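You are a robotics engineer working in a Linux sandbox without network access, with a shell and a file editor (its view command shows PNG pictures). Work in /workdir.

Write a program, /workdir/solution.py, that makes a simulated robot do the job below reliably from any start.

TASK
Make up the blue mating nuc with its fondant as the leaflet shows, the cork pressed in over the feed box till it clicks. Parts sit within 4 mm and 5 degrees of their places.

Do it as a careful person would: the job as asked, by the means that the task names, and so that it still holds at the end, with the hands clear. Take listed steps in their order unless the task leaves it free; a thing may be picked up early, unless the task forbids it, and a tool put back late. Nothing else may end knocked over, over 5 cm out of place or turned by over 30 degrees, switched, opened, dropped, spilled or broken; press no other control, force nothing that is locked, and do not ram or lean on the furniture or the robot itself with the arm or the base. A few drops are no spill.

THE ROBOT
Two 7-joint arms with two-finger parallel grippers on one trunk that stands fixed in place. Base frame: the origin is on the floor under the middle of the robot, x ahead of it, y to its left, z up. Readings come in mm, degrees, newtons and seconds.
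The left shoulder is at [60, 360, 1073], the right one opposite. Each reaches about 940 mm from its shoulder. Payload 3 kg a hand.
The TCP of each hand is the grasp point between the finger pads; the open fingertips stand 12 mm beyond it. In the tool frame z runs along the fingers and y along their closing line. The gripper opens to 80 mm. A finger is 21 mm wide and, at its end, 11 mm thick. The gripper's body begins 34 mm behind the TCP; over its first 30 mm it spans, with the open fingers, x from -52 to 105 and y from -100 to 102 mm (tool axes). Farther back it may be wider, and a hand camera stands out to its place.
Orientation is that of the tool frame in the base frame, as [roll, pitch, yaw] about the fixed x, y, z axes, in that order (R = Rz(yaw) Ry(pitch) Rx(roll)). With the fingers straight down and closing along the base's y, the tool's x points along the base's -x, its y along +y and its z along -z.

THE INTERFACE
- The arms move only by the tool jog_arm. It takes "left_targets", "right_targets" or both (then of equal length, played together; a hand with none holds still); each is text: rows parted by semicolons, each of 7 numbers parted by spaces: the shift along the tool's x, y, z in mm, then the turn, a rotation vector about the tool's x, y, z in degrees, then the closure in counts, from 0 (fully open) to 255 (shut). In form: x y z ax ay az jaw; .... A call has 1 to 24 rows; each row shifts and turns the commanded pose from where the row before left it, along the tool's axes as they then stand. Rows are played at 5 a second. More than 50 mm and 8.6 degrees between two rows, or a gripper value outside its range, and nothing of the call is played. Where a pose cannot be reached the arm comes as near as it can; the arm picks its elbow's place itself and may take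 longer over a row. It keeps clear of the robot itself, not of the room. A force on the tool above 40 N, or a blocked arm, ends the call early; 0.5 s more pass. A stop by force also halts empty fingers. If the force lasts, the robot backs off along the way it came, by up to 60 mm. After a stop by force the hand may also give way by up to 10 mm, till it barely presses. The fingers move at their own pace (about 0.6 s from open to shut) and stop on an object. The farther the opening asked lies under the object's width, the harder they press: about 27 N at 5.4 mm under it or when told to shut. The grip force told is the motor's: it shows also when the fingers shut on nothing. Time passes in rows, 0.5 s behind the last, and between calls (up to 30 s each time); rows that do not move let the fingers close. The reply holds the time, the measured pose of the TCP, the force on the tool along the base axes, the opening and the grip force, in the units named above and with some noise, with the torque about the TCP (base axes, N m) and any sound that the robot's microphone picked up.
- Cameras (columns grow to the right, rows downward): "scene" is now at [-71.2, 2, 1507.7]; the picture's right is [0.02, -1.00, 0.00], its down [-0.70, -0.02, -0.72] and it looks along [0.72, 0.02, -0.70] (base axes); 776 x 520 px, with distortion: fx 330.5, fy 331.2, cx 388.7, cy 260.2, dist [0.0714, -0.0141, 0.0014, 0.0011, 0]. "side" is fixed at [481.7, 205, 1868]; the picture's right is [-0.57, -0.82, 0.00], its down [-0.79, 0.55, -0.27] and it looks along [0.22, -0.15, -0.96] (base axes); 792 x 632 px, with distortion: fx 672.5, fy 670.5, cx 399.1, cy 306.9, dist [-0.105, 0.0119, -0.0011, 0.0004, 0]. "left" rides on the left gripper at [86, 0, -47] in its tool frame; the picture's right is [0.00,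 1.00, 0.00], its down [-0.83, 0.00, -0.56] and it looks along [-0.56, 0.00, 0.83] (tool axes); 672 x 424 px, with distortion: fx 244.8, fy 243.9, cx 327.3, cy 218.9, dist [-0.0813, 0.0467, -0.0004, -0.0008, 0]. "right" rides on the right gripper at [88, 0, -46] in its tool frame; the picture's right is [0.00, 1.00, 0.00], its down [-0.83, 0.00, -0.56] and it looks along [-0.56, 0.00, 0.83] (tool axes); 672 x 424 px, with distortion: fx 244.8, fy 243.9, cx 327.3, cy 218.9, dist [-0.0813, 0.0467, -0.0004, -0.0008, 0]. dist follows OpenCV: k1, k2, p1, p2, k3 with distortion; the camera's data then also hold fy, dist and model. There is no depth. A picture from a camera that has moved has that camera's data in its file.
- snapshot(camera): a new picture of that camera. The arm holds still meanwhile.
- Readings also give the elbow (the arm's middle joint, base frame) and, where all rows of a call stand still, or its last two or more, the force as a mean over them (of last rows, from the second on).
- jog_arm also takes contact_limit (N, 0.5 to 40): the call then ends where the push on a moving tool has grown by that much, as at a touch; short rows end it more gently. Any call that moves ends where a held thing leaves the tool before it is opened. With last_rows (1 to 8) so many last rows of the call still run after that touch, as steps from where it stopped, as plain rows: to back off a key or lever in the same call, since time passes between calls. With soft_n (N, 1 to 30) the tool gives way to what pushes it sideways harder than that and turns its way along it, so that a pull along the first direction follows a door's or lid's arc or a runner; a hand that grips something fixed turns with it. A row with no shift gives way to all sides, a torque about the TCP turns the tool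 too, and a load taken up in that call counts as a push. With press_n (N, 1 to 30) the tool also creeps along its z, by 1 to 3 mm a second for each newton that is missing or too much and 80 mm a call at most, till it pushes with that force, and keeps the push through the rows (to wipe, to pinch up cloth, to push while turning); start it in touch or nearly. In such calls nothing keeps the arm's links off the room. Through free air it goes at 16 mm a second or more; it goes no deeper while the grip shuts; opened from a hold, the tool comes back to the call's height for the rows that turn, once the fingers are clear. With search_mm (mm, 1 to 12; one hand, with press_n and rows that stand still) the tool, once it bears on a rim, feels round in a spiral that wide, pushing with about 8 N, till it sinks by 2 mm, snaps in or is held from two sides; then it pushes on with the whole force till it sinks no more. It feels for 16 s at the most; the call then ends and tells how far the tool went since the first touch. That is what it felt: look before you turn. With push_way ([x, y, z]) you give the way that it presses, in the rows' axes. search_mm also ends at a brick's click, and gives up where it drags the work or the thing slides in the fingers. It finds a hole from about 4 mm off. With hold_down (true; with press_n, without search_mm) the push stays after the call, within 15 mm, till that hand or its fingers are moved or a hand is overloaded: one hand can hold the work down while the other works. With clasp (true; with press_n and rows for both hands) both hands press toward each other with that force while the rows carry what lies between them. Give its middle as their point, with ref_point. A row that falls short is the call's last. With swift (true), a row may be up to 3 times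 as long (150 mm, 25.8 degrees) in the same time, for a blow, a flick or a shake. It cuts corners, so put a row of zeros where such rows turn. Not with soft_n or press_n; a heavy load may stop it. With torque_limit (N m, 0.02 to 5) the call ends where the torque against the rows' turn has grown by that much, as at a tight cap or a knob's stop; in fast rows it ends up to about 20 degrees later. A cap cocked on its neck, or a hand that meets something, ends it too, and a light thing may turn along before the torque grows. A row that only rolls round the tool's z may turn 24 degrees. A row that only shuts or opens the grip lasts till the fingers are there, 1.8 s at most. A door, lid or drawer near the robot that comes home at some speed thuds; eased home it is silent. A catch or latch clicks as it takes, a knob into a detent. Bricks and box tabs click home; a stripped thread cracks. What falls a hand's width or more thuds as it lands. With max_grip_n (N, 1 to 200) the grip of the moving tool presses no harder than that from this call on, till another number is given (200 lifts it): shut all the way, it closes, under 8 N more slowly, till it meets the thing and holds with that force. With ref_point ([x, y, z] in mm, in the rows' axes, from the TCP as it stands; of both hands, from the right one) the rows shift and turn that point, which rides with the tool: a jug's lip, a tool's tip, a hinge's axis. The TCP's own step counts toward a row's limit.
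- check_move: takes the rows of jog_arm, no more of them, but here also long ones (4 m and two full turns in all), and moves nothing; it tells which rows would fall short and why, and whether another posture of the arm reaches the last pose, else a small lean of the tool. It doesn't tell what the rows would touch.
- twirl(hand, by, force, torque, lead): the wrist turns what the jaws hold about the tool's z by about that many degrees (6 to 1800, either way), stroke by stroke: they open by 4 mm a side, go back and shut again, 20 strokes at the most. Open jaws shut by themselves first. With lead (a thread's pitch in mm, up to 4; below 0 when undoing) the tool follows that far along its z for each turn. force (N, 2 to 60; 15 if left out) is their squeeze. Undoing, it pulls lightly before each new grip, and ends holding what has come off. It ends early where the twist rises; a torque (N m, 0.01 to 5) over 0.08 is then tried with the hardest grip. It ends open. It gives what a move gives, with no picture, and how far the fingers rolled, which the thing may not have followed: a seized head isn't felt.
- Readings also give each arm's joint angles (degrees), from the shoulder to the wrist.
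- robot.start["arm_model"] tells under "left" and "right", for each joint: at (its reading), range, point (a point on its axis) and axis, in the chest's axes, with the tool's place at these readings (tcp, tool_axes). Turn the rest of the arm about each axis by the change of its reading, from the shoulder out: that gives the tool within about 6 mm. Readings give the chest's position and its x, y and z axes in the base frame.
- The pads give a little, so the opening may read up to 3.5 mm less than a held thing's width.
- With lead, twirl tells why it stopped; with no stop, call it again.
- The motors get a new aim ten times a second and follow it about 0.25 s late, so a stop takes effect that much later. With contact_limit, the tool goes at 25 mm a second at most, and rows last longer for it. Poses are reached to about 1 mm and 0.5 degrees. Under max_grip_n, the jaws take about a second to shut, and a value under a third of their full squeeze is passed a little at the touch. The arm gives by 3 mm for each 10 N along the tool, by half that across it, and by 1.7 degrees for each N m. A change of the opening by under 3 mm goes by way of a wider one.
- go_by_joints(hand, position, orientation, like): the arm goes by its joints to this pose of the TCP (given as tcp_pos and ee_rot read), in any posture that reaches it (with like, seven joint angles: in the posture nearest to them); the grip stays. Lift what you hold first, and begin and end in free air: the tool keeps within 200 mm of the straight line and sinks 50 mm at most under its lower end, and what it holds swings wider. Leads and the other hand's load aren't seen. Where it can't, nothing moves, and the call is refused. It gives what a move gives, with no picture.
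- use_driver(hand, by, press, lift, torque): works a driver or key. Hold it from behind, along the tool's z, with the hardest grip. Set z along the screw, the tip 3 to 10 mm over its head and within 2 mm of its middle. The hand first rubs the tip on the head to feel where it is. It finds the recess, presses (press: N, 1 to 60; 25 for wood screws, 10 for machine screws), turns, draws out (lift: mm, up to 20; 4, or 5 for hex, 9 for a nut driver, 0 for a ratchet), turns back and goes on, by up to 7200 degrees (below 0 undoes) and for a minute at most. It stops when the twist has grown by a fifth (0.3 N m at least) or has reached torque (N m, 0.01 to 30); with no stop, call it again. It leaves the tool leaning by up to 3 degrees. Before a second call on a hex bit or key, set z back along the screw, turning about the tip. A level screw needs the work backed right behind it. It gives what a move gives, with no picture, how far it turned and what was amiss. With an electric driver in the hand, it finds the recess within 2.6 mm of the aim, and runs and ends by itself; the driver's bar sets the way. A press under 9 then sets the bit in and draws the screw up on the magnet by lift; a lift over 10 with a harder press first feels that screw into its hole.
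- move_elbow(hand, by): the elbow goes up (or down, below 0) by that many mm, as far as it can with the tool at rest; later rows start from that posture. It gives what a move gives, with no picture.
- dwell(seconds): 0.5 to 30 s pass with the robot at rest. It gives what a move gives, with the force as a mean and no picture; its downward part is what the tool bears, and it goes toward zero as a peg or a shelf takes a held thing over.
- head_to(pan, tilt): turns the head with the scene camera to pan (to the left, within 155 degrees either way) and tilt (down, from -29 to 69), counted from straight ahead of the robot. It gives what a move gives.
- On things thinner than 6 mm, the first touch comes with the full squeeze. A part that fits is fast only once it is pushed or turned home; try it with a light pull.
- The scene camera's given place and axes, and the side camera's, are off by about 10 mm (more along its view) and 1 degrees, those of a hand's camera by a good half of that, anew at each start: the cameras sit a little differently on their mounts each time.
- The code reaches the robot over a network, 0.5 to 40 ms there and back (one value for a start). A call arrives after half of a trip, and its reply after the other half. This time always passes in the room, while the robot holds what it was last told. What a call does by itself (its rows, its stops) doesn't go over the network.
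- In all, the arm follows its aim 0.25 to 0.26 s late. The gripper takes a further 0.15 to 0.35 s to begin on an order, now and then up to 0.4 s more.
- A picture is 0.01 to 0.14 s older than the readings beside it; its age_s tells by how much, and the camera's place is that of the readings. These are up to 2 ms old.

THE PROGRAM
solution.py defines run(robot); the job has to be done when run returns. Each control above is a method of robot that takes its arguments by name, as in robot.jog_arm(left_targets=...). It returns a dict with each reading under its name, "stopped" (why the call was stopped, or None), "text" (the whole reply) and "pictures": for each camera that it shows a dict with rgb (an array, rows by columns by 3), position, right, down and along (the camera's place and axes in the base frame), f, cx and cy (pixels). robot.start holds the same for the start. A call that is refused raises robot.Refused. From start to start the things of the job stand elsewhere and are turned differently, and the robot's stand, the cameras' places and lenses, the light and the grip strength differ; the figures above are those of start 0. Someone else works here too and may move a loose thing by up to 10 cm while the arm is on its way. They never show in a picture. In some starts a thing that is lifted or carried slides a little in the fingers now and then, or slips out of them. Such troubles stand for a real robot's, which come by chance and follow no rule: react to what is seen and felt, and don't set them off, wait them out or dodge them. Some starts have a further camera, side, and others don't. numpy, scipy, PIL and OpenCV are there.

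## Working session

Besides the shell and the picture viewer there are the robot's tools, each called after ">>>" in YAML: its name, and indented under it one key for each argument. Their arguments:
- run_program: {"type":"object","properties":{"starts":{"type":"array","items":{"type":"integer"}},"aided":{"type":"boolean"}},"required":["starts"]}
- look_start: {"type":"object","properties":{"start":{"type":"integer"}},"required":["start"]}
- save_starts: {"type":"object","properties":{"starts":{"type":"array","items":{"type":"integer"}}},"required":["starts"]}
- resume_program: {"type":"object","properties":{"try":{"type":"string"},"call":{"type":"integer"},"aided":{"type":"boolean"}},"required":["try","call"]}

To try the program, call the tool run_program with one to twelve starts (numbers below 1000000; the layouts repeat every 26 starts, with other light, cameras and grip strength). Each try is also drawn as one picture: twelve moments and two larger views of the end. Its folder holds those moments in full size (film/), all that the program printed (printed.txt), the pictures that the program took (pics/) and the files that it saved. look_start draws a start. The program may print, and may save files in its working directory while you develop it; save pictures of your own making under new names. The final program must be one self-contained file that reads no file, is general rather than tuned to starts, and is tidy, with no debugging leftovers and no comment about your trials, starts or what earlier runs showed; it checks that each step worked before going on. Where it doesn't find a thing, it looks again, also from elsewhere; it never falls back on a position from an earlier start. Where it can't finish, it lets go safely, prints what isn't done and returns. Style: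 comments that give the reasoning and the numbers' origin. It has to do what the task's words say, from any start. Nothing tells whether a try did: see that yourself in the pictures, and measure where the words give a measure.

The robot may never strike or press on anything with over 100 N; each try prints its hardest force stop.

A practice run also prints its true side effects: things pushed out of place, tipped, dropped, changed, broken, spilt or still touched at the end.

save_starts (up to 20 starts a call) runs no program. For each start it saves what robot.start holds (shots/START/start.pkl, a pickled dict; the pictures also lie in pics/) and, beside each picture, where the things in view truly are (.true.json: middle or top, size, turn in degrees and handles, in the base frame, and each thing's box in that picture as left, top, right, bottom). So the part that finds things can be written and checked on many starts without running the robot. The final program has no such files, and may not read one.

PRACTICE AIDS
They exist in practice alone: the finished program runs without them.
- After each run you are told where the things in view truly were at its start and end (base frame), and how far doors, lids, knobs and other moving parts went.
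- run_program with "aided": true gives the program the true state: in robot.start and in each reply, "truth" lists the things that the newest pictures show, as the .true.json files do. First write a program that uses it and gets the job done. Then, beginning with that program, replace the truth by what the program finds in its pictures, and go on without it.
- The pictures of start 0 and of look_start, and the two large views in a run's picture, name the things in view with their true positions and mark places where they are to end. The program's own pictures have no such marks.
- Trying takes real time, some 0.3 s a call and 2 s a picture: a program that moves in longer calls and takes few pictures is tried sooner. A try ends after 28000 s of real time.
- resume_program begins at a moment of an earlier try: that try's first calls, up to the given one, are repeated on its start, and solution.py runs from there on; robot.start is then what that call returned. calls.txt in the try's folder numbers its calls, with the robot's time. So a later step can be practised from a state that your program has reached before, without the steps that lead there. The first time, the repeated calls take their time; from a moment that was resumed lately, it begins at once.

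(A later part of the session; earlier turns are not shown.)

View /workdir/tmp/a.png

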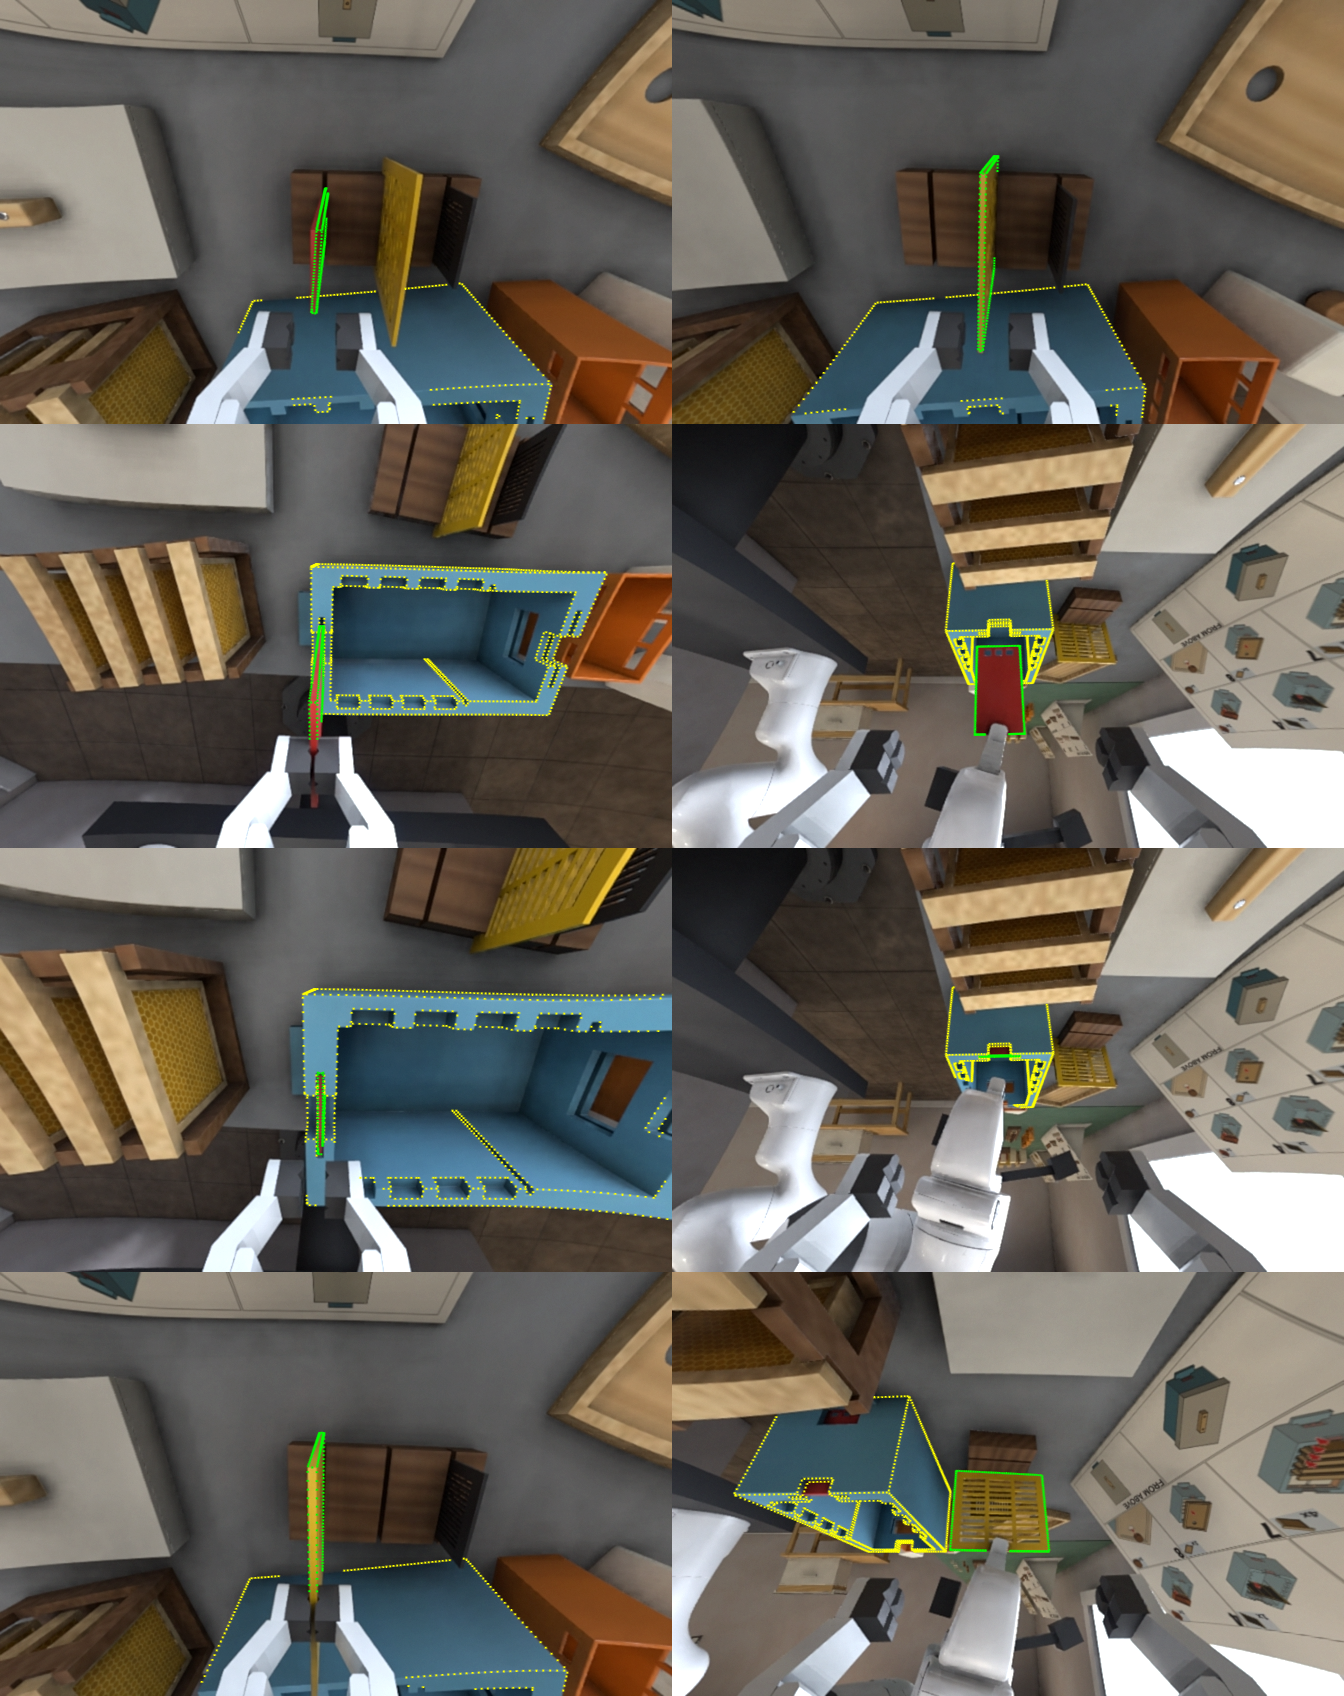

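```bash
cd /workdir && ls && ls dev && wc -l dev/*.py
```

```text
dev
pics
runs
shots
solution.py
start0
tmp
b.sh
base0.py
build.py
p1_geom.py
p2_parts.py
p3_vision.py
p4_robot.py
p5_find.py
p6_plan.py
p7_job.py
t2.py
t_cal.py
t_cal0.py
t_find.py
t_load.py
t_parts.py
t_plan.py
util.py
v.py
x_dev.py
x_motion.py
x_survey.py
   43 dev/base0.py
    3 dev/build.py
  171 dev/p1_geom.py
  127 dev/p2_parts.py
  329 dev/p3_vision.py
  147 dev/p4_robot.py
   58 dev/p5_find.py
   67 dev/p6_plan.py
  228 dev/p7_job.py
   18 dev/t2.py
   25 dev/t_cal.py
   12 dev/t_cal0.py
   19 dev/t_find.py
   12 dev/t_load.py
   22 dev/t_parts.py
   25 dev/t_plan.py
   27 dev/util.py
   23 dev/v.py
   11 dev/x_dev.py
   42 dev/x_motion.py
   18 dev/x_survey.py
 1427 total
```

```bash
cd /workdir && cat dev/p1_geom.py dev/p2_parts.py
```

```text
import itertools

import cv2
import numpy as np
from scipy.spatial.transform import Rotation

# ---------------------------------------------------------------------------
# Poses (4 x 4 matrices; mm and degrees throughout)
# ---------------------------------------------------------------------------
UP = np.array([0.0, 0.0, 1.0])


def shift(x=0.0, y=0.0, z=0.0):
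    pose = np.eye(4)
    pose[:3, 3] = x, y, z
    return pose


def turn(x=0.0, y=0.0, z=0.0):
    """Pose that turns by the rotation vector (x, y, z)."""
    pose = np.eye(4)
    pose[:3, :3] = cv2.Rodrigues(np.radians([x, y, z], dtype=float))[0]
    return pose


def nudge(six):
    return shift(*six[:3]) @ turn(*six[3:])


def inverse(pose):
    back = np.eye(4)
    back[:3, :3] = pose[:3, :3].T
    back[:3, 3] = -pose[:3, :3].T @ pose[:3, 3]
    return back


def apply(pose, points):
    return np.asarray(points, float) @ pose[:3, :3].T + pose[:3, 3]


def six_of(pose):
    """Shift and rotation vector of a pose: the inverse of nudge."""
    return np.r_[pose[:3, 3], Rotation.from_matrix(pose[:3, :3]).as_rotvec(degrees=True)]


def heading(pose):
    return np.degrees(np.arctan2(pose[1, 0], pose[0, 0]))


def wrap(angle):
    return (angle + 180.0) % 360.0 - 180.0


def span(reach, step):
    return np.arange(-reach, reach + step / 2, step)


def norm(vector):
    return float(np.linalg.norm(vector))


# ---------------------------------------------------------------------------
# Solids made of boxes
# ---------------------------------------------------------------------------
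def box(x, y, z):
    """A box from three ranges; a single number stands for plus and minus that."""
    return np.array([(-r, r) if np.isscalar(r) else r for r in (x, y, z)], float).T


def carve(blocks, hollows):
    """The boxes that are left when the hollows are cut out of the blocks."""
    for hollow in hollows:
        left = []
        for block in blocks:
            if np.any(block[0] >= hollow[1]) or np.any(block[1] <= hollow[0]):
                left.append(block)
                continue
            rest = block.copy()
            for axis, side in itertools.product((1, 0, 2), (0, 1)):
                if (rest[side, axis] - hollow[side, axis]) * (2 * side - 1) > 1e-6:
                    piece = rest.copy()
                    piece[1 - side, axis] = rest[side, axis] = hollow[side, axis]
                    left.append(piece)
        blocks = left
    return blocks


def cells(low, high, step):
    """The middles of the equal cells, about step long, between low and high."""
    count = max(1, round((high - low) / step))
    return low + (np.arange(count) + 0.5) * (high - low) / count


class Shape:
    """A solid, with sample points along its convex edges and within it for fitting it to pictures.

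    rings are circular edges (x, y, z, radius); plain are boxes that belong to it but
    show no clean edges.
    """

    def __init__(self, blocks=(), hollows=(), rings=(), plain=(), step=4.0):
        solid = carve(list(blocks), hollows)
        self.boxes = np.array(solid + list(plain))
        self.bounds = np.array([self.boxes[:, 0].min(0), self.boxes[:, 1].max(0)])
        self.middle, self.size = self.bounds.mean(0), self.bounds[1] - self.bounds[0]
        # Seen from anywhere, a point within the solid is covered by the solid's own colour.
        cell = norm(self.size) / 14
        core = [point for block in solid or plain
                for point in itertools.product(*(cells(low, high, cell) for low, high in block.T))]
        self.core = np.array(core)[::len(core) // 90 + 1]
        points, ways, outs = [], [], []  # each point, its edge's direction, and the signs of its two faces
        for block, axis, sides in itertools.product(solid, range(3), itertools.product((0, 1), (0, 1))):
            across = [k for k in range(3) if k != axis]
            along = cells(*block[:, axis], step)
            row = np.zeros((len(along), 3))
            row[:, axis] = along
            row[:, across] = block[sides, across]
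            # An edge is convex where just one of the four quadrants round it is solid.
            filled = np.zeros(len(row))
            for quadrant in itertools.product((-0.1, 0.1), repeat=2):
                probe = row.copy()
                probe[:, across] += quadrant
                probe[:, axis] += 0.013
                filled += self.contains(probe)
            points += list(row[filled == 1])
            ways += [np.eye(3)[axis]] * int(np.sum(filled == 1))
            outs += [(2 * np.array(sides) - 1) @ np.eye(3)[across]] * int(np.sum(filled == 1))
        for x, y, z, radius in rings:
            for angle in np.linspace(0, 2 * np.pi, 40, endpoint=False):
                points.append([x + radius * np.cos(angle), y + radius * np.sin(angle), z])
                ways.append([-np.sin(angle), np.cos(angle), 0])
                outs.append(UP)
        self.points, self.ways, self.outs = np.array(points), np.array(ways), np.array(outs)

    def contains(self, points):
        inside = (points[:, None] > self.boxes[:, 0]) & (points[:, None] < self.boxes[:, 1])
        return inside.all(2).any(1)


def hidden(eye, points, pose, boxes, grow=0.0):
    """Which of the points the boxes (at that pose) hide from the eye."""
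    back = inverse(pose)
    start = apply(back, eye)
    way = (apply(back, points) - start).T
    pace = 1 / np.where(np.abs(way) < 1e-9, 1e-9, way)[:, :, None]

    def hits(low, high, rays):
        one, two = (low - grow - start).T[:, None] * pace[:, rays], (high + grow - start).T[:, None] * pace[:, rays]
        enter, leave = np.minimum(one, two).max(0), np.maximum(one, two).min(0)
        return ((enter < leave) & (enter < 1) & (leave > 0)).any(1)

    # Most rays miss even the box round them all.
    hit = hits(boxes[:, 0].min(0)[None], boxes[:, 1].max(0)[None], slice(None))
    if hit.any():
        hit[hit] = hits(boxes[:, 0], boxes[:, 1], hit)
    return hit


def gap(pose_a, boxes_a, pose_b, boxes_b):
    """Least distance between two sets of boxes along a separating axis; below 0 if they overlap."""
    between = inverse(pose_a) @ pose_b
    spin = between[:3, :3]
    axes = np.vstack([np.eye(3), spin.T, np.cross(np.eye(3)[:, None], spin.T[None]).reshape(9, 3)])
    length = np.linalg.norm(axes, axis=1)
    axes = axes[length > 0.05] / length[length > 0.05, None]
    apart = (apply(between, boxes_b.mean(1))[None] - boxes_a.mean(1)[:, None]) @ axes.T
    reach_a = (boxes_a[:, 1] - boxes_a[:, 0]) / 2 @ np.abs(axes).T
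    reach_b = (boxes_b[:, 1] - boxes_b[:, 0]) / 2 @ np.abs(axes @ spin).T
    return float((np.abs(apart) - reach_a[:, None] - reach_b[None]).max(2).min())


# ---------------------------------------------------------------------------
# The kit. Sizes are measured on the parts; each has its origin under its middle.
# ---------------------------------------------------------------------------
TABLE = 740.0  # height of the bench
RIM = 120.0  # height of the nuc's walls
DOWN = np.diag([-1.0, 1.0, -1.0, 1.0])  # the tool with its fingers down
TIP = 12.0  # the fingertips stand this far beyond the TCP

# Places along the nuc, whose x runs from the landing board to the vent.
GATE_X, EXCLUDER_X, FEED_X, VENT_X = -114.0, 32.2, 69.7, 114.0
FRAME_XS = -87.0, -54.0, -21.0, 12.0
HOLE_X = 70.0  # the cork's hole in the inner cover
SLOT_XS = -55.0, 0.0, 55.0  # the slots of the block that holds the three plates
NOTCH_XS = -67.5, -22.5, 22.5, 67.5  # the notches of the stand that holds the frames


def slot(x, half_width, half_length, floor):
    return box((x - half_width, x + half_width), half_length, (floor, 200))


NUC = Shape([box(123, 71, (0, RIM))],
            [slot(0, 105, 55, 10), slot(GATE_X, 2.2, 29.2, 8), slot(VENT_X, 2.2, 39.2, 50),
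             slot(EXCLUDER_X, 2.2, 60, 10), slot(GATE_X, 10, 15, 104), slot(VENT_X, 10, 15, 104),
             *(slot(x, 11.2, 64.3, 110) for x in FRAME_XS)],
            plain=[box((-147, -123), 30, (0, 12))])
BLOCK = Shape([box(85, 45, (0, 26))], [slot(x, 2.2, 46, 6) for x in SLOT_XS])
STAND = Shape([box(90, 66, (0, 112))],
              [slot(0, 91, 54, 20), slot(0, 78, 54, -1), *(slot(x, 11, 67, 108) for x in NOTCH_XS)])
GATE = Shape([box(1.5, 28, (0, 110))], step=2.0)
VENT = Shape([box(1.5, 38, (0, 68))], step=2.0)
EXCLUDER = Shape([box(1.5, 59, (0, 106))], step=3.0)
FEED_BOX = Shape([box(34, 54, (0, 100))], [slot(0, 31.5, 51.5, 2.5)])
FONDANT = Shape([box(25.2, 20.2, (0.3, 85.2))], step=3.0)  # 52 x 42 x 86; its rounded edges show 0.8 further in
FRAME = Shape([box(10, 63, (84, 94))], plain=[box(6, 52, (0, 84))], step=3.0)
COVER = Shape([box(123, 71, (0, 21))], [slot(0, 113, 61, 5)], rings=[(HOLE_X, 0, 5, 12)])
ROOF = Shape([box(131, 79, (0, 36))], plain=[box(46, 10, (36, 58))])
CORK = Shape(rings=[(0, 0, 20, 17)], plain=[box(16, 6, (5, 20)), box(6, 16, (5, 20)), box(12, 12, (0, 20))])

# Colours as ranges of hue, saturation and brightness, all taken against the grey bench.
BLUE = (188, 218), (0.28, 1), (0.25, 9)
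RED = (-10, 14), (0.45, 1), (0.3, 9)
YELLOW = (37, 52), (0.52, 1), (0.4, 9)
ORANGE = (13, 32), (0.6, 1), (0.4, 9)
PINE = (28, 42), (0.27, 0.62), (0.7, 9)
TAN = (21, 32), (0.4, 0.66), (0.5, 9)
BROWN = (14, 35), (0.26, 0.72), (0.2, 1.3)
WHITE = (10, 70), (0.035, 0.3), (0.9, 9)
BLACK = (-180, 180), (0, 0.6), (0, 0.6)


class Grip:
    """A way to pinch a part, with a price for its drawbacks.

    take is the tool's pose in the part's frame as the fingers close, hold its pose once the part hangs from them.
    """

    def __init__(self, take, hold, width, price):
        self.take, self.hold, self.width, self.price = take, hold, width, price


def pinches(point, across, width, most_lean, price=0.0, most_roll=0):
    """Grips from above with the fingertips at point, closing along the heading across.

    The hand may lean about its closing line, which keeps the pads flat on the part. For more
    reach it may also roll the other way; then the part swings in line with the pads as it is lifted.
    """
    grips = []
    for half, lean, roll in itertools.product((90, -90), span(most_lean, 5), span(most_roll, 5)):
        tips = shift(*point) @ turn(z=across + half) @ DOWN
        rest = turn(y=lean) @ shift(z=-TIP)
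        grips.append(Grip(tips @ turn(x=roll) @ rest, tips @ rest, width, price + abs(lean) / 10 + abs(roll) / 3))
    return grips


def plate_grips(shape):
    """Pinches on a plate's top edge, 11 mm deep; toward an end they are easier to reach but less balanced."""
    end = shape.size[1] / 2 - 13
    return [grip for y in np.linspace(-end, end, 5)
            for grip in pinches((0, y, shape.size[2] - 11), 0, 3, 50, abs(y) / 10)]


class Thing:
    """A thing on the bench. Its pose is None while it is not known.

    Some are laid out in a holder, at one of its berths. twins are the turns that leave it the same.
    """

    def __init__(self, name, shape, colour, grips=(), holder=None, berths=(), twins=2):
        self.name, self.shape, self.colour, self.grips = name, shape, colour, grips
        self.holder, self.berths = holder, berths
        self.twins = [turn(z=360 * k / twins) for k in range(twins)]
        self.pose = None
        self.placed = False


class Kit:
    def __init__(self):
        self.nuc = Thing("nuc", NUC, BLUE, twins=1)
        self.block = Thing("slotted block", BLOCK, BROWN)
        self.stand = Thing("frame stand", STAND, BROWN)
        slots, notches = [shift(x, 0, 6) for x in SLOT_XS], [shift(x, 0, 24) for x in NOTCH_XS]
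        self.gate = Thing("entrance gate", GATE, RED, plate_grips(GATE), self.block, slots)
        self.vent = Thing("vent screen", VENT, BLACK, plate_grips(VENT), self.block, slots)
        self.excluder = Thing("queen excluder", EXCLUDER, YELLOW, plate_grips(EXCLUDER), self.block, slots)
        # The fingers find no room beside what goes into the nuc, so they take only its top 7 to 10 mm.
        walls = [((x, 0, 90), 0) for x in (-32.7, 32.7)] + [((0, y, 90), 90) for y in (-52.7, 52.7)]
        self.feed_box = Thing("feed box", FEED_BOX, ORANGE, pinches((0, 0, 90), 0, 68, 30)
                              + [grip for point, across in walls for grip in pinches(point, across, 2.5, 30, 3)])
        self.fondant = [Thing("fondant block", FONDANT, WHITE,
                              pinches((0, 0, 76), 0, 52, 35) + pinches((0, 0, 76), 90, 42, 35)) for _ in range(2)]
        self.frames = [Thing("comb frame", FRAME, PINE, pinches((0, 0, 87), 0, 20, 20), self.stand, notches)
                       for _ in range(4)]
        rims = [((x, y, 7.5), 90, 1 + abs(x) / 30) for x in (-40, 0, 40) for y in (-66, 66)]
        rims += [((x, 0, 7.5), 0, 4) for x in (-118, 118)]
        self.cover = Thing("inner cover", COVER, PINE, twins=1,
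                           grips=[grip for point, across, price in rims for grip in pinches(point, across, 10, 30, price, 15)])
        self.cork = Thing("cork", CORK, TAN, twins=12,
                          grips=[grip for across in range(0, 180, 15) for grip in pinches((0, 0, 9), across, 34, 40)])
        self.roof = Thing("roof", ROOF, WHITE, [grip for z, price in ((41, 0), (47, 1))
                                                for grip in pinches((0, 0, z), 90, 20, 25, price, 20)])
        # The most conspicuous come first: what is found helps to rule out look-alikes.
        self.things = [self.nuc, self.roof, self.cover, *self.frames, self.stand, self.feed_box,
                       self.excluder, self.block, self.gate, self.vent, *self.fondant, self.cork]

    def around(self, *but):
        """The (pose, boxes) of all known things but the given ones."""
        return [(thing.pose, thing.shape.boxes) for thing in self.things if thing.pose is not None and thing not in but]
```

```bash
cd /workdir && cat dev/p3_vision.py
```

```text
# ---------------------------------------------------------------------------
# Pictures, and fitting shapes to their edges
# ---------------------------------------------------------------------------
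def sample(image, pixels):
    """Bilinear values of an image at an array of (column, row) places."""
    count = pixels.size // 2
    grid = np.zeros((count // 200 + 1, 200, 2), np.float32)  # remap takes no very long rows
    grid.reshape(-1, 2)[:count] = pixels.reshape(-1, 2)
    values = cv2.remap(image, grid, None, cv2.INTER_LINEAR, borderMode=cv2.BORDER_REPLICATE)
    return values.reshape(-1, *image.shape[2:])[:count].reshape(pixels.shape[:-1] + image.shape[2:])


def directions(image, blur):
    """Edge directions as (cos, sin) of their double angle, faded out under a slope of 0.03 a pixel."""
    smooth = cv2.GaussianBlur(image, (0, 0), 0.7)
    gx, gy = (np.atleast_3d(cv2.Sobel(smooth, cv2.CV_32F, *order, scale=0.125)) for order in ((1, 0), (0, 1)))
    xx, yy, xy = (gx * gx).mean(2), (gy * gy).mean(2), (gx * gy).mean(2)
    return cv2.GaussianBlur(np.dstack([xx - yy, 2 * xy]) / (xx + yy + 0.03 ** 2)[..., None], (0, 0), blur)


class Camera:
    """What is learnt about a hand camera: its mounting error, and the colour that it gives the grey bench."""

    def __init__(self):
        self.error = np.eye(4)
        self.grey = None


class View:
    """One picture of a hand camera; screens are the (pose, boxes) of the hands that block the sight."""

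    def __init__(self, picture, camera, screens):
        self.camera, self.screens = camera, screens
        self.told = shift(*picture["position"])
        axes = np.array([picture["right"], picture["down"], picture["along"]], float).T
        self.told[:3, :3] = Rotation.from_matrix(axes).as_matrix()
        self.focal = np.array([picture["f"], picture.get("fy", picture["f"])], float)
        self.middle = np.array([picture["cx"], picture["cy"]], float)
        self.dist = np.array(picture.get("dist", np.zeros(5)), float)
        self.rgb = np.asarray(picture["rgb"], np.float32)
        self.size = np.array(self.rgb.shape[1::-1])
        self.maps = {}

    @property
    def pose(self):
        return self.told @ self.camera.error

    def project(self, points, pose=None):
        """Pixels of base points. Points behind or far beside the camera land off the picture."""
        back = inverse(self.pose if pose is None else pose)
        local = back[:3, :3] @ np.reshape(points, (-1, 3)).T + back[:3, 3:]
        x, y = np.clip(local[:2] / np.maximum(local[2], 1.0), -3, 3)
        k1, k2, p1, p2, k3 = self.dist
        r2 = x * x + y * y
        capped = np.minimum(r2, 3.0)  # the lens polynomial holds only out to the picture's corners
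        radial = 1 + capped * (k1 + capped * (k2 + capped * k3)) + 2 * p1 * y + 2 * p2 * x
        pixels = np.empty((len(x), 2))
        pixels[:, 0] = (x * radial + p2 * r2) * self.focal[0] + self.middle[0]
        pixels[:, 1] = (y * radial + p1 * r2) * self.focal[1] + self.middle[1]
        return pixels.reshape(*np.shape(points)[:-1], 2)

    def within(self, pixels, margin=4):
        column, row = pixels[..., 0], pixels[..., 1]
        return (column > margin) & (row > margin) & (column < self.size[0] - 1 - margin) & (row < self.size[1] - 1 - margin)

    def sees(self, points, others=()):
        """Which base points are in the picture, clear of the hands and of the other things."""
        seen = self.within(self.project(points))
        eye = self.pose[:3, 3]
        for pose, boxes in self.screens:
            seen[seen] = ~hidden(eye, points[seen], pose, boxes, grow=1.5)
        for pose, boxes in others:
            seen[seen] = ~hidden(eye, points[seen], pose, boxes, grow=-0.2)
        return seen

    def outline(self, shape, pose, others=()):
        """Indices of the shape's edge points that this view would show at that pose."""
        return np.flatnonzero(self.sees(apply(pose, shape.points), [(pose, shape.boxes), *others]))

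    def bench_colour(self):
        """The commonest colour on the bench's plane."""
        grid = np.array(list(itertools.product(range(560, 1000, 20), range(-500, 500, 20), [TABLE])))
        colours = sample(cv2.GaussianBlur(self.rgb, (0, 0), 1.5), self.project(grid[self.sees(grid)]))
        casts = np.log(colours[:, ::2] + 1) - np.log(colours[:, 1:2] + 1)
        alike = np.linalg.norm(casts[:, None] - casts, axis=2) < 0.025
        return np.median(colours[alike[alike.sum(1).argmax()]], 0)

    def tint(self, colour):
        """1 where the picture has that colour, else 0."""
        if colour not in self.maps:
            hsv = cv2.cvtColor(cv2.GaussianBlur(self.rgb, (0, 0), 0.7) / self.camera.grey, cv2.COLOR_RGB2HSV)
            hsv[..., 0] = colour[0][0] + (hsv[..., 0] - colour[0][0]) % 360
            low, high = np.array(colour).T
            self.maps[colour] = ((hsv >= low) & (hsv <= high)).all(2).astype(np.float32)
        return self.maps[colour]

    def values(self, image, points):
        """What an image of this view holds at base points; 0 outside it."""
        pixels = self.project(points)
        return sample(image, pixels) * self.within(pixels, 0)

    def without(self, image, things):
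        """A copy of an image of this view with those things blanked out."""
        image = image.copy()
        for thing in things:
            corners = apply(thing.pose, list(itertools.product(*thing.shape.bounds.T)))
            if thing.shape is FRAME:
                corners = apply(thing.pose, FRAME.points)
            cv2.fillConvexPoly(image, cv2.convexHull(self.project(corners).round().astype(np.int32)), 0)
        return image

    def grain(self, blur):
        """The picture's edge directions. Logarithms make them the same in dim and bright light."""
        if blur not in self.maps:
            self.maps[blur] = directions(np.log(self.rgb + 15), blur)
        return self.maps[blur]

    def agreement(self, shape, some, poses, grain):
        """For each pose, how well the grain runs along some edge points of the shape (-1 to 1)."""
        spins = poses[:, :3, :3].transpose(0, 2, 1)
        world = shape.points[some] @ spins + poses[:, None, :3, 3]
        pixels = self.project(world)
        along = self.project(world + shape.ways[some] @ spins) - pixels
        tx, ty = along[..., 0], along[..., 1]
        field = sample(grain, pixels)
        score = ((ty * ty - tx * tx) * field[..., 0] - 2 * tx * ty * field[..., 1]) / (tx * tx + ty * ty + 1e-9)
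        # An edge counts only if one of its faces is turned to the camera.
        eyes = (self.pose[:3, 3] - poses[:, None, :3, 3]) @ poses[:, :3, :3]
        facing = ((eyes - shape.points[some]) * shape.outs[some] > 0).any(2)
        return (score * facing * self.within(pixels)).sum(1) / (facing.sum(1) + 1)

    def edges(self, points, ways, reach):
        """Look across each edge point for a colour step within reach pixels.

        Gives which points have one, and for those the step's pixel and the edge's normal.
        """
        pixels = self.project(points)
        along = self.project(points + ways) - pixels
        along /= np.linalg.norm(along, axis=1, keepdims=True) + 1e-9
        normal = along[:, ::-1] * [1, -1]
        steps = np.arange(-reach - 1, reach + 1.01, 0.5)
        line = pixels[:, None] + normal[:, None] * steps[:, None]
        colour = sum(sample(self.rgb, line + k * along[:, None]) for k in (-1, 0, 1)) / 3
        slope = np.linalg.norm(colour[:, 2:] - colour[:, :-2], axis=2)
        before, here, after = slope[:, :-2], slope[:, 1:-1], slope[:, 2:]
        offsets = steps[2:-2]
        # 4 grey levels a pixel lies above the cameras' grain; near steps count more than far ones.
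        worth = np.sqrt(here) * np.exp(-(offsets / reach) ** 2) * ((here >= before) & (here > after) & (here > 4))
        rows, best = np.arange(len(points)), worth.argmax(1)
        found = worth[rows, best] > 0
        a, b, c = before[rows, best], here[rows, best], after[rows, best]
        offset = offsets[best] + 0.25 * (a - c) / np.minimum(a - 2 * b + c, -1e-6)
        return found, (pixels + normal * offset[:, None])[found], normal[found]


def spread(pose, frame, ranges):
    """All poses on a grid round pose; ranges maps a freedom of frame (0 to 5) to its values."""
    local = inverse(frame) @ pose
    grid = np.zeros((int(np.prod([len(v) for v in ranges.values()])), 6))
    grid[:, list(ranges)] = list(itertools.product(*ranges.values()))
    moves = np.tile(np.eye(4), (len(grid), 1, 1))
    moves[:, :3, :3] = Rotation.from_rotvec(grid[:, 3:], degrees=True).as_matrix()
    moves[:, :3, 3] = grid[:, :3]
    return frame @ moves @ local


def sweep(views, shape, pose, frame, ranges, blur, others=()):
    """The pose of the grid whose edges agree best with the views."""
    poses = spread(pose, frame, ranges)
    total = np.zeros(len(poses))
    for view in views:
        shown = view.outline(shape, pose, others)
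        if len(shown):
            few = shown[::len(shown) // 150 + 1]
            total += len(shown) * view.agreement(shape, few, poses, view.grain(blur))
    return poses[total.argmax()] if total.any() else pose


def matches(view, shape, pose, reach, others=()):
    """Edge points of the shape that are found in the view, their pixels and normals; and how many were sought."""
    shown = view.outline(shape, pose, others)
    if not len(shown):
        return np.zeros((0, 3)), np.zeros((0, 2)), np.zeros((0, 2)), 0
    found, pixels, normals = view.edges(apply(pose, shape.points[shown]), shape.ways[shown] @ pose[:3, :3].T, reach)
    return shape.points[shown][found], pixels, normals, len(shown)


def solve(misses, start, sigma, noise):
    """Gauss-Newton on pixel misses with Cauchy weights and a prior of sigma round zero."""
    x = start.copy()
    free = np.flatnonzero(sigma > 0)
    base = misses(x)
    slopes = np.array([(misses(x + 0.01 * np.eye(len(x))[k]) - base) / 0.01 for k in free]).T
    for _ in range(6):
        miss = base + slopes @ (x - start)[free]
        # Neighbouring points err together, so each counts as a quarter of a measurement.
        weight = 0.25 / (noise ** 2 + miss ** 2)
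        stiff = (slopes.T * weight) @ slopes + np.diag(sigma[free] ** -2.0)
        x[free] -= np.linalg.solve(stiff, slopes.T @ (weight * miss) + x[free] / sigma[free] ** 2)
    return x


def refine(views, shape, pose, frame, sigma, others=(), reaches=(3, 2, 1.5, 1.5), first=None):
    """Fit the pose to the views' edges, moving it in frame with a prior of sigma (6 numbers).

    The fit begins at first, if given, while the prior stays centred on pose.
    """
    local = inverse(frame) @ pose
    x = np.zeros(6) if first is None else six_of(inverse(frame) @ first @ inverse(local))
    for reach in reaches:
        seen = [(view, *matches(view, shape, frame @ nudge(x) @ local, reach, others)) for view in views]

        def misses(six):
            moved = frame @ nudge(six) @ local
            return np.concatenate([((view.project(apply(moved, points)) - pixels) * normals).sum(1)
                                   for view, points, pixels, normals, _ in seen])

        x = solve(misses, x, np.array(sigma, float), reach / 5)
    return frame @ nudge(x) @ local


def support(views, shape, pose, others=()):
    """The share of the shape's visible edge points that have an edge within 0.8 pixels."""
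    hits = sought = 0
    for view in views:
        points, pixels, normals, count = matches(view, shape, pose, 1.5, others)
        hits += np.sum(np.abs(((view.project(apply(pose, points)) - pixels) * normals).sum(1)) < 0.8)
        sought += count
    return hits / max(sought, 12)


def calibrate(views, shape, pose):
    """Find the cameras' mounting errors together with the pose of a shape that stands on the table.

    Each view is first fitted by itself, since the errors (about 6 mm and 0.6 degrees)
    put the edges further off than they can be matched in one go.
    """
    cameras = list(dict.fromkeys(view.camera for view in views))
    own = []
    for view in views:
        alone = sweep([view], shape, pose, pose, {0: span(21, 3), 1: span(21, 3), 2: span(8, 4), 5: span(3, 1.5)}, 2.0)
        own.append(refine([view], shape, alone, alone, [9, 9, 9, 2, 2, 2], reaches=(5, 4, 3, 2, 1.5)))
    x = np.zeros(6 + 6 * len(cameras))
    sigma = np.array([30, 30, 0, 0, 0, 10] + [8, 8, 8, 1, 1, 1] * len(cameras), float)
    for noise in (5, 2, 0.6, 0.3, 0.3):
        seen = [(view, *matches(view, shape, alone, 1.5)) for view, alone in zip(views, own)]

        def misses(every):
            errors = {camera: nudge(six) for camera, six in zip(cameras, every[6:].reshape(-1, 6))}
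            moved = pose @ nudge(every[:6])
            return np.concatenate([
                ((view.project(apply(moved, points), view.told @ errors[view.camera]) - pixels) * normals).sum(1)
                for view, points, pixels, normals, _ in seen])

        x = solve(misses, x, sigma, noise)
        if noise < 1:
            own = [pose @ nudge(x[:6])] * len(views)
            for camera, six in zip(cameras, x[6:].reshape(-1, 6)):
                camera.error = nudge(six)
    return own[0]




def credit(views, thing, pose, others):
    """How well the views bear out the thing at that pose, by its edges and its colour (0 to 1)."""
    core = apply(pose, thing.shape.core)
    tints = np.concatenate([view.values(view.tint(thing.colour), core)[view.sees(core, others)] for view in views])
    # With under a sixth of it in sight a thing counts as less and less seen.
    colour = tints.sum() / max(len(tints), len(core) / 6)
    return min(1.0, colour / 0.8) * support(views, thing.shape, pose, others)


def proposals(view, tint, thing, rest, centre, reach, count):
    """The likeliest poses of the thing within reach of centre.

    tint marks its colour in the view; rest is its pose but for place and heading.
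    """
    shape = thing.shape
    grid = np.array(list(itertools.product(centre[0] + span(reach[0], 6), centre[1] + span(reach[1], 6), [0.0])))
    core = apply(rest, shape.core[np.linspace(0, len(shape.core) - 1, 24).astype(int)])
    # First by colour alone, with the points spun round so that the heading does not matter.
    spun = np.array([apply(turn(z=137.5 * k), point) for k, point in enumerate(core)])
    share = view.values(tint, grid[:, None] + spun).mean(1)
    grid, share = grid[share > 0.08], share[share > 0.08]
    # The same colour all round speaks for something larger, such as the leaflet.
    top = apply(rest, shape.middle)
    ring = np.array([apply(turn(z=angle), [0.75 * norm(shape.size), 0, top[2]]) for angle in range(0, 360, 30)])
    alone = 1 - 0.9 * view.values(tint, grid[:, None] + ring).mean(1)
    best = np.argsort(-share * alone)[:1200]
    grid, alone = grid[best], alone[best]
    # Then for each heading, in steps that move a corner by 10 mm.
    found = np.zeros((0, 5))
    for yaw in np.arange(0, 360 / len(thing.twins), min(10.0, np.degrees(20 / norm(shape.size[:2])))):
        share = view.values(tint, grid[:, None] + apply(turn(z=yaw), core)).mean(1)
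        found = np.vstack([found, np.c_[share * alone, grid, np.full(len(grid), yaw)][share > 0.45]])
    if not len(found):
        return []
    found = found[np.argsort(-found[:, 0])[:5000]]
    poses = np.tile(np.eye(4), (len(found), 1, 1))
    poses[:, :3, :3] = Rotation.from_euler("z", found[:, 4], degrees=True).as_matrix()
    poses[:, :3, 3] = found[:, 1:4]
    poses = poses @ rest
    # Last by the edges that show from half of all sides, blurred by half a step of the grid.
    eyes = [top + [250 * x, 250 * y, 400] for x in (-1, 1) for y in (-1, 1)]
    hid = sum(hidden(eye, apply(rest, shape.points), rest, shape.boxes, grow=-0.2).astype(int) for eye in eyes)
    shown = np.flatnonzero(hid <= 2)
    blur = float(np.clip(round(3 * view.focal[0] / (view.pose[2, 3] - top[2])), 2, 6))
    grain = view.grain(blur) / 2 + directions(tint, blur)  # the outline of its colour tells the most
    score = found[:, 0] * view.agreement(shape, shown[::len(shown) // 90 + 1], poses, grain)
    chosen = []
    while len(chosen) < count and score.max() > 0:
        best = score.argmax()
        chosen.append(poses[best])
        score[(np.linalg.norm(found[:, 1:3] - found[best, 1:3], axis=1) < 16)
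              & (np.abs(wrap((found[:, 4] - found[best, 4]) * len(thing.twins))) < 30 * len(thing.twins))] = 0
    return chosen


def fit_resting(views, thing, pose, others, reach=4.0):
    """Fit a thing that rests within about reach mm of pose."""
    shape = thing.shape
    frame = shift(*pose[:3, 3]) @ turn(z=heading(pose))
    swing = 0.0 if shape is CORK else min(6.0, np.degrees(2 * reach / norm(shape.size[:2])))
    lean = 2.0 if shape.size[0] < 4 else 0.0  # a plate leans that far in its slot
    ranges = {0: span(reach, reach / 3), 1: span(reach, reach / 3), 4: np.unique([-lean, 0, lean]),
              5: np.unique(np.linspace(-swing, swing, 5))}
    first = sweep(views, shape, pose, frame, ranges, 1.2, others)
    return refine(views, shape, first, frame, [3, 3, 0.3, 0, lean / 2, swing], others)
```

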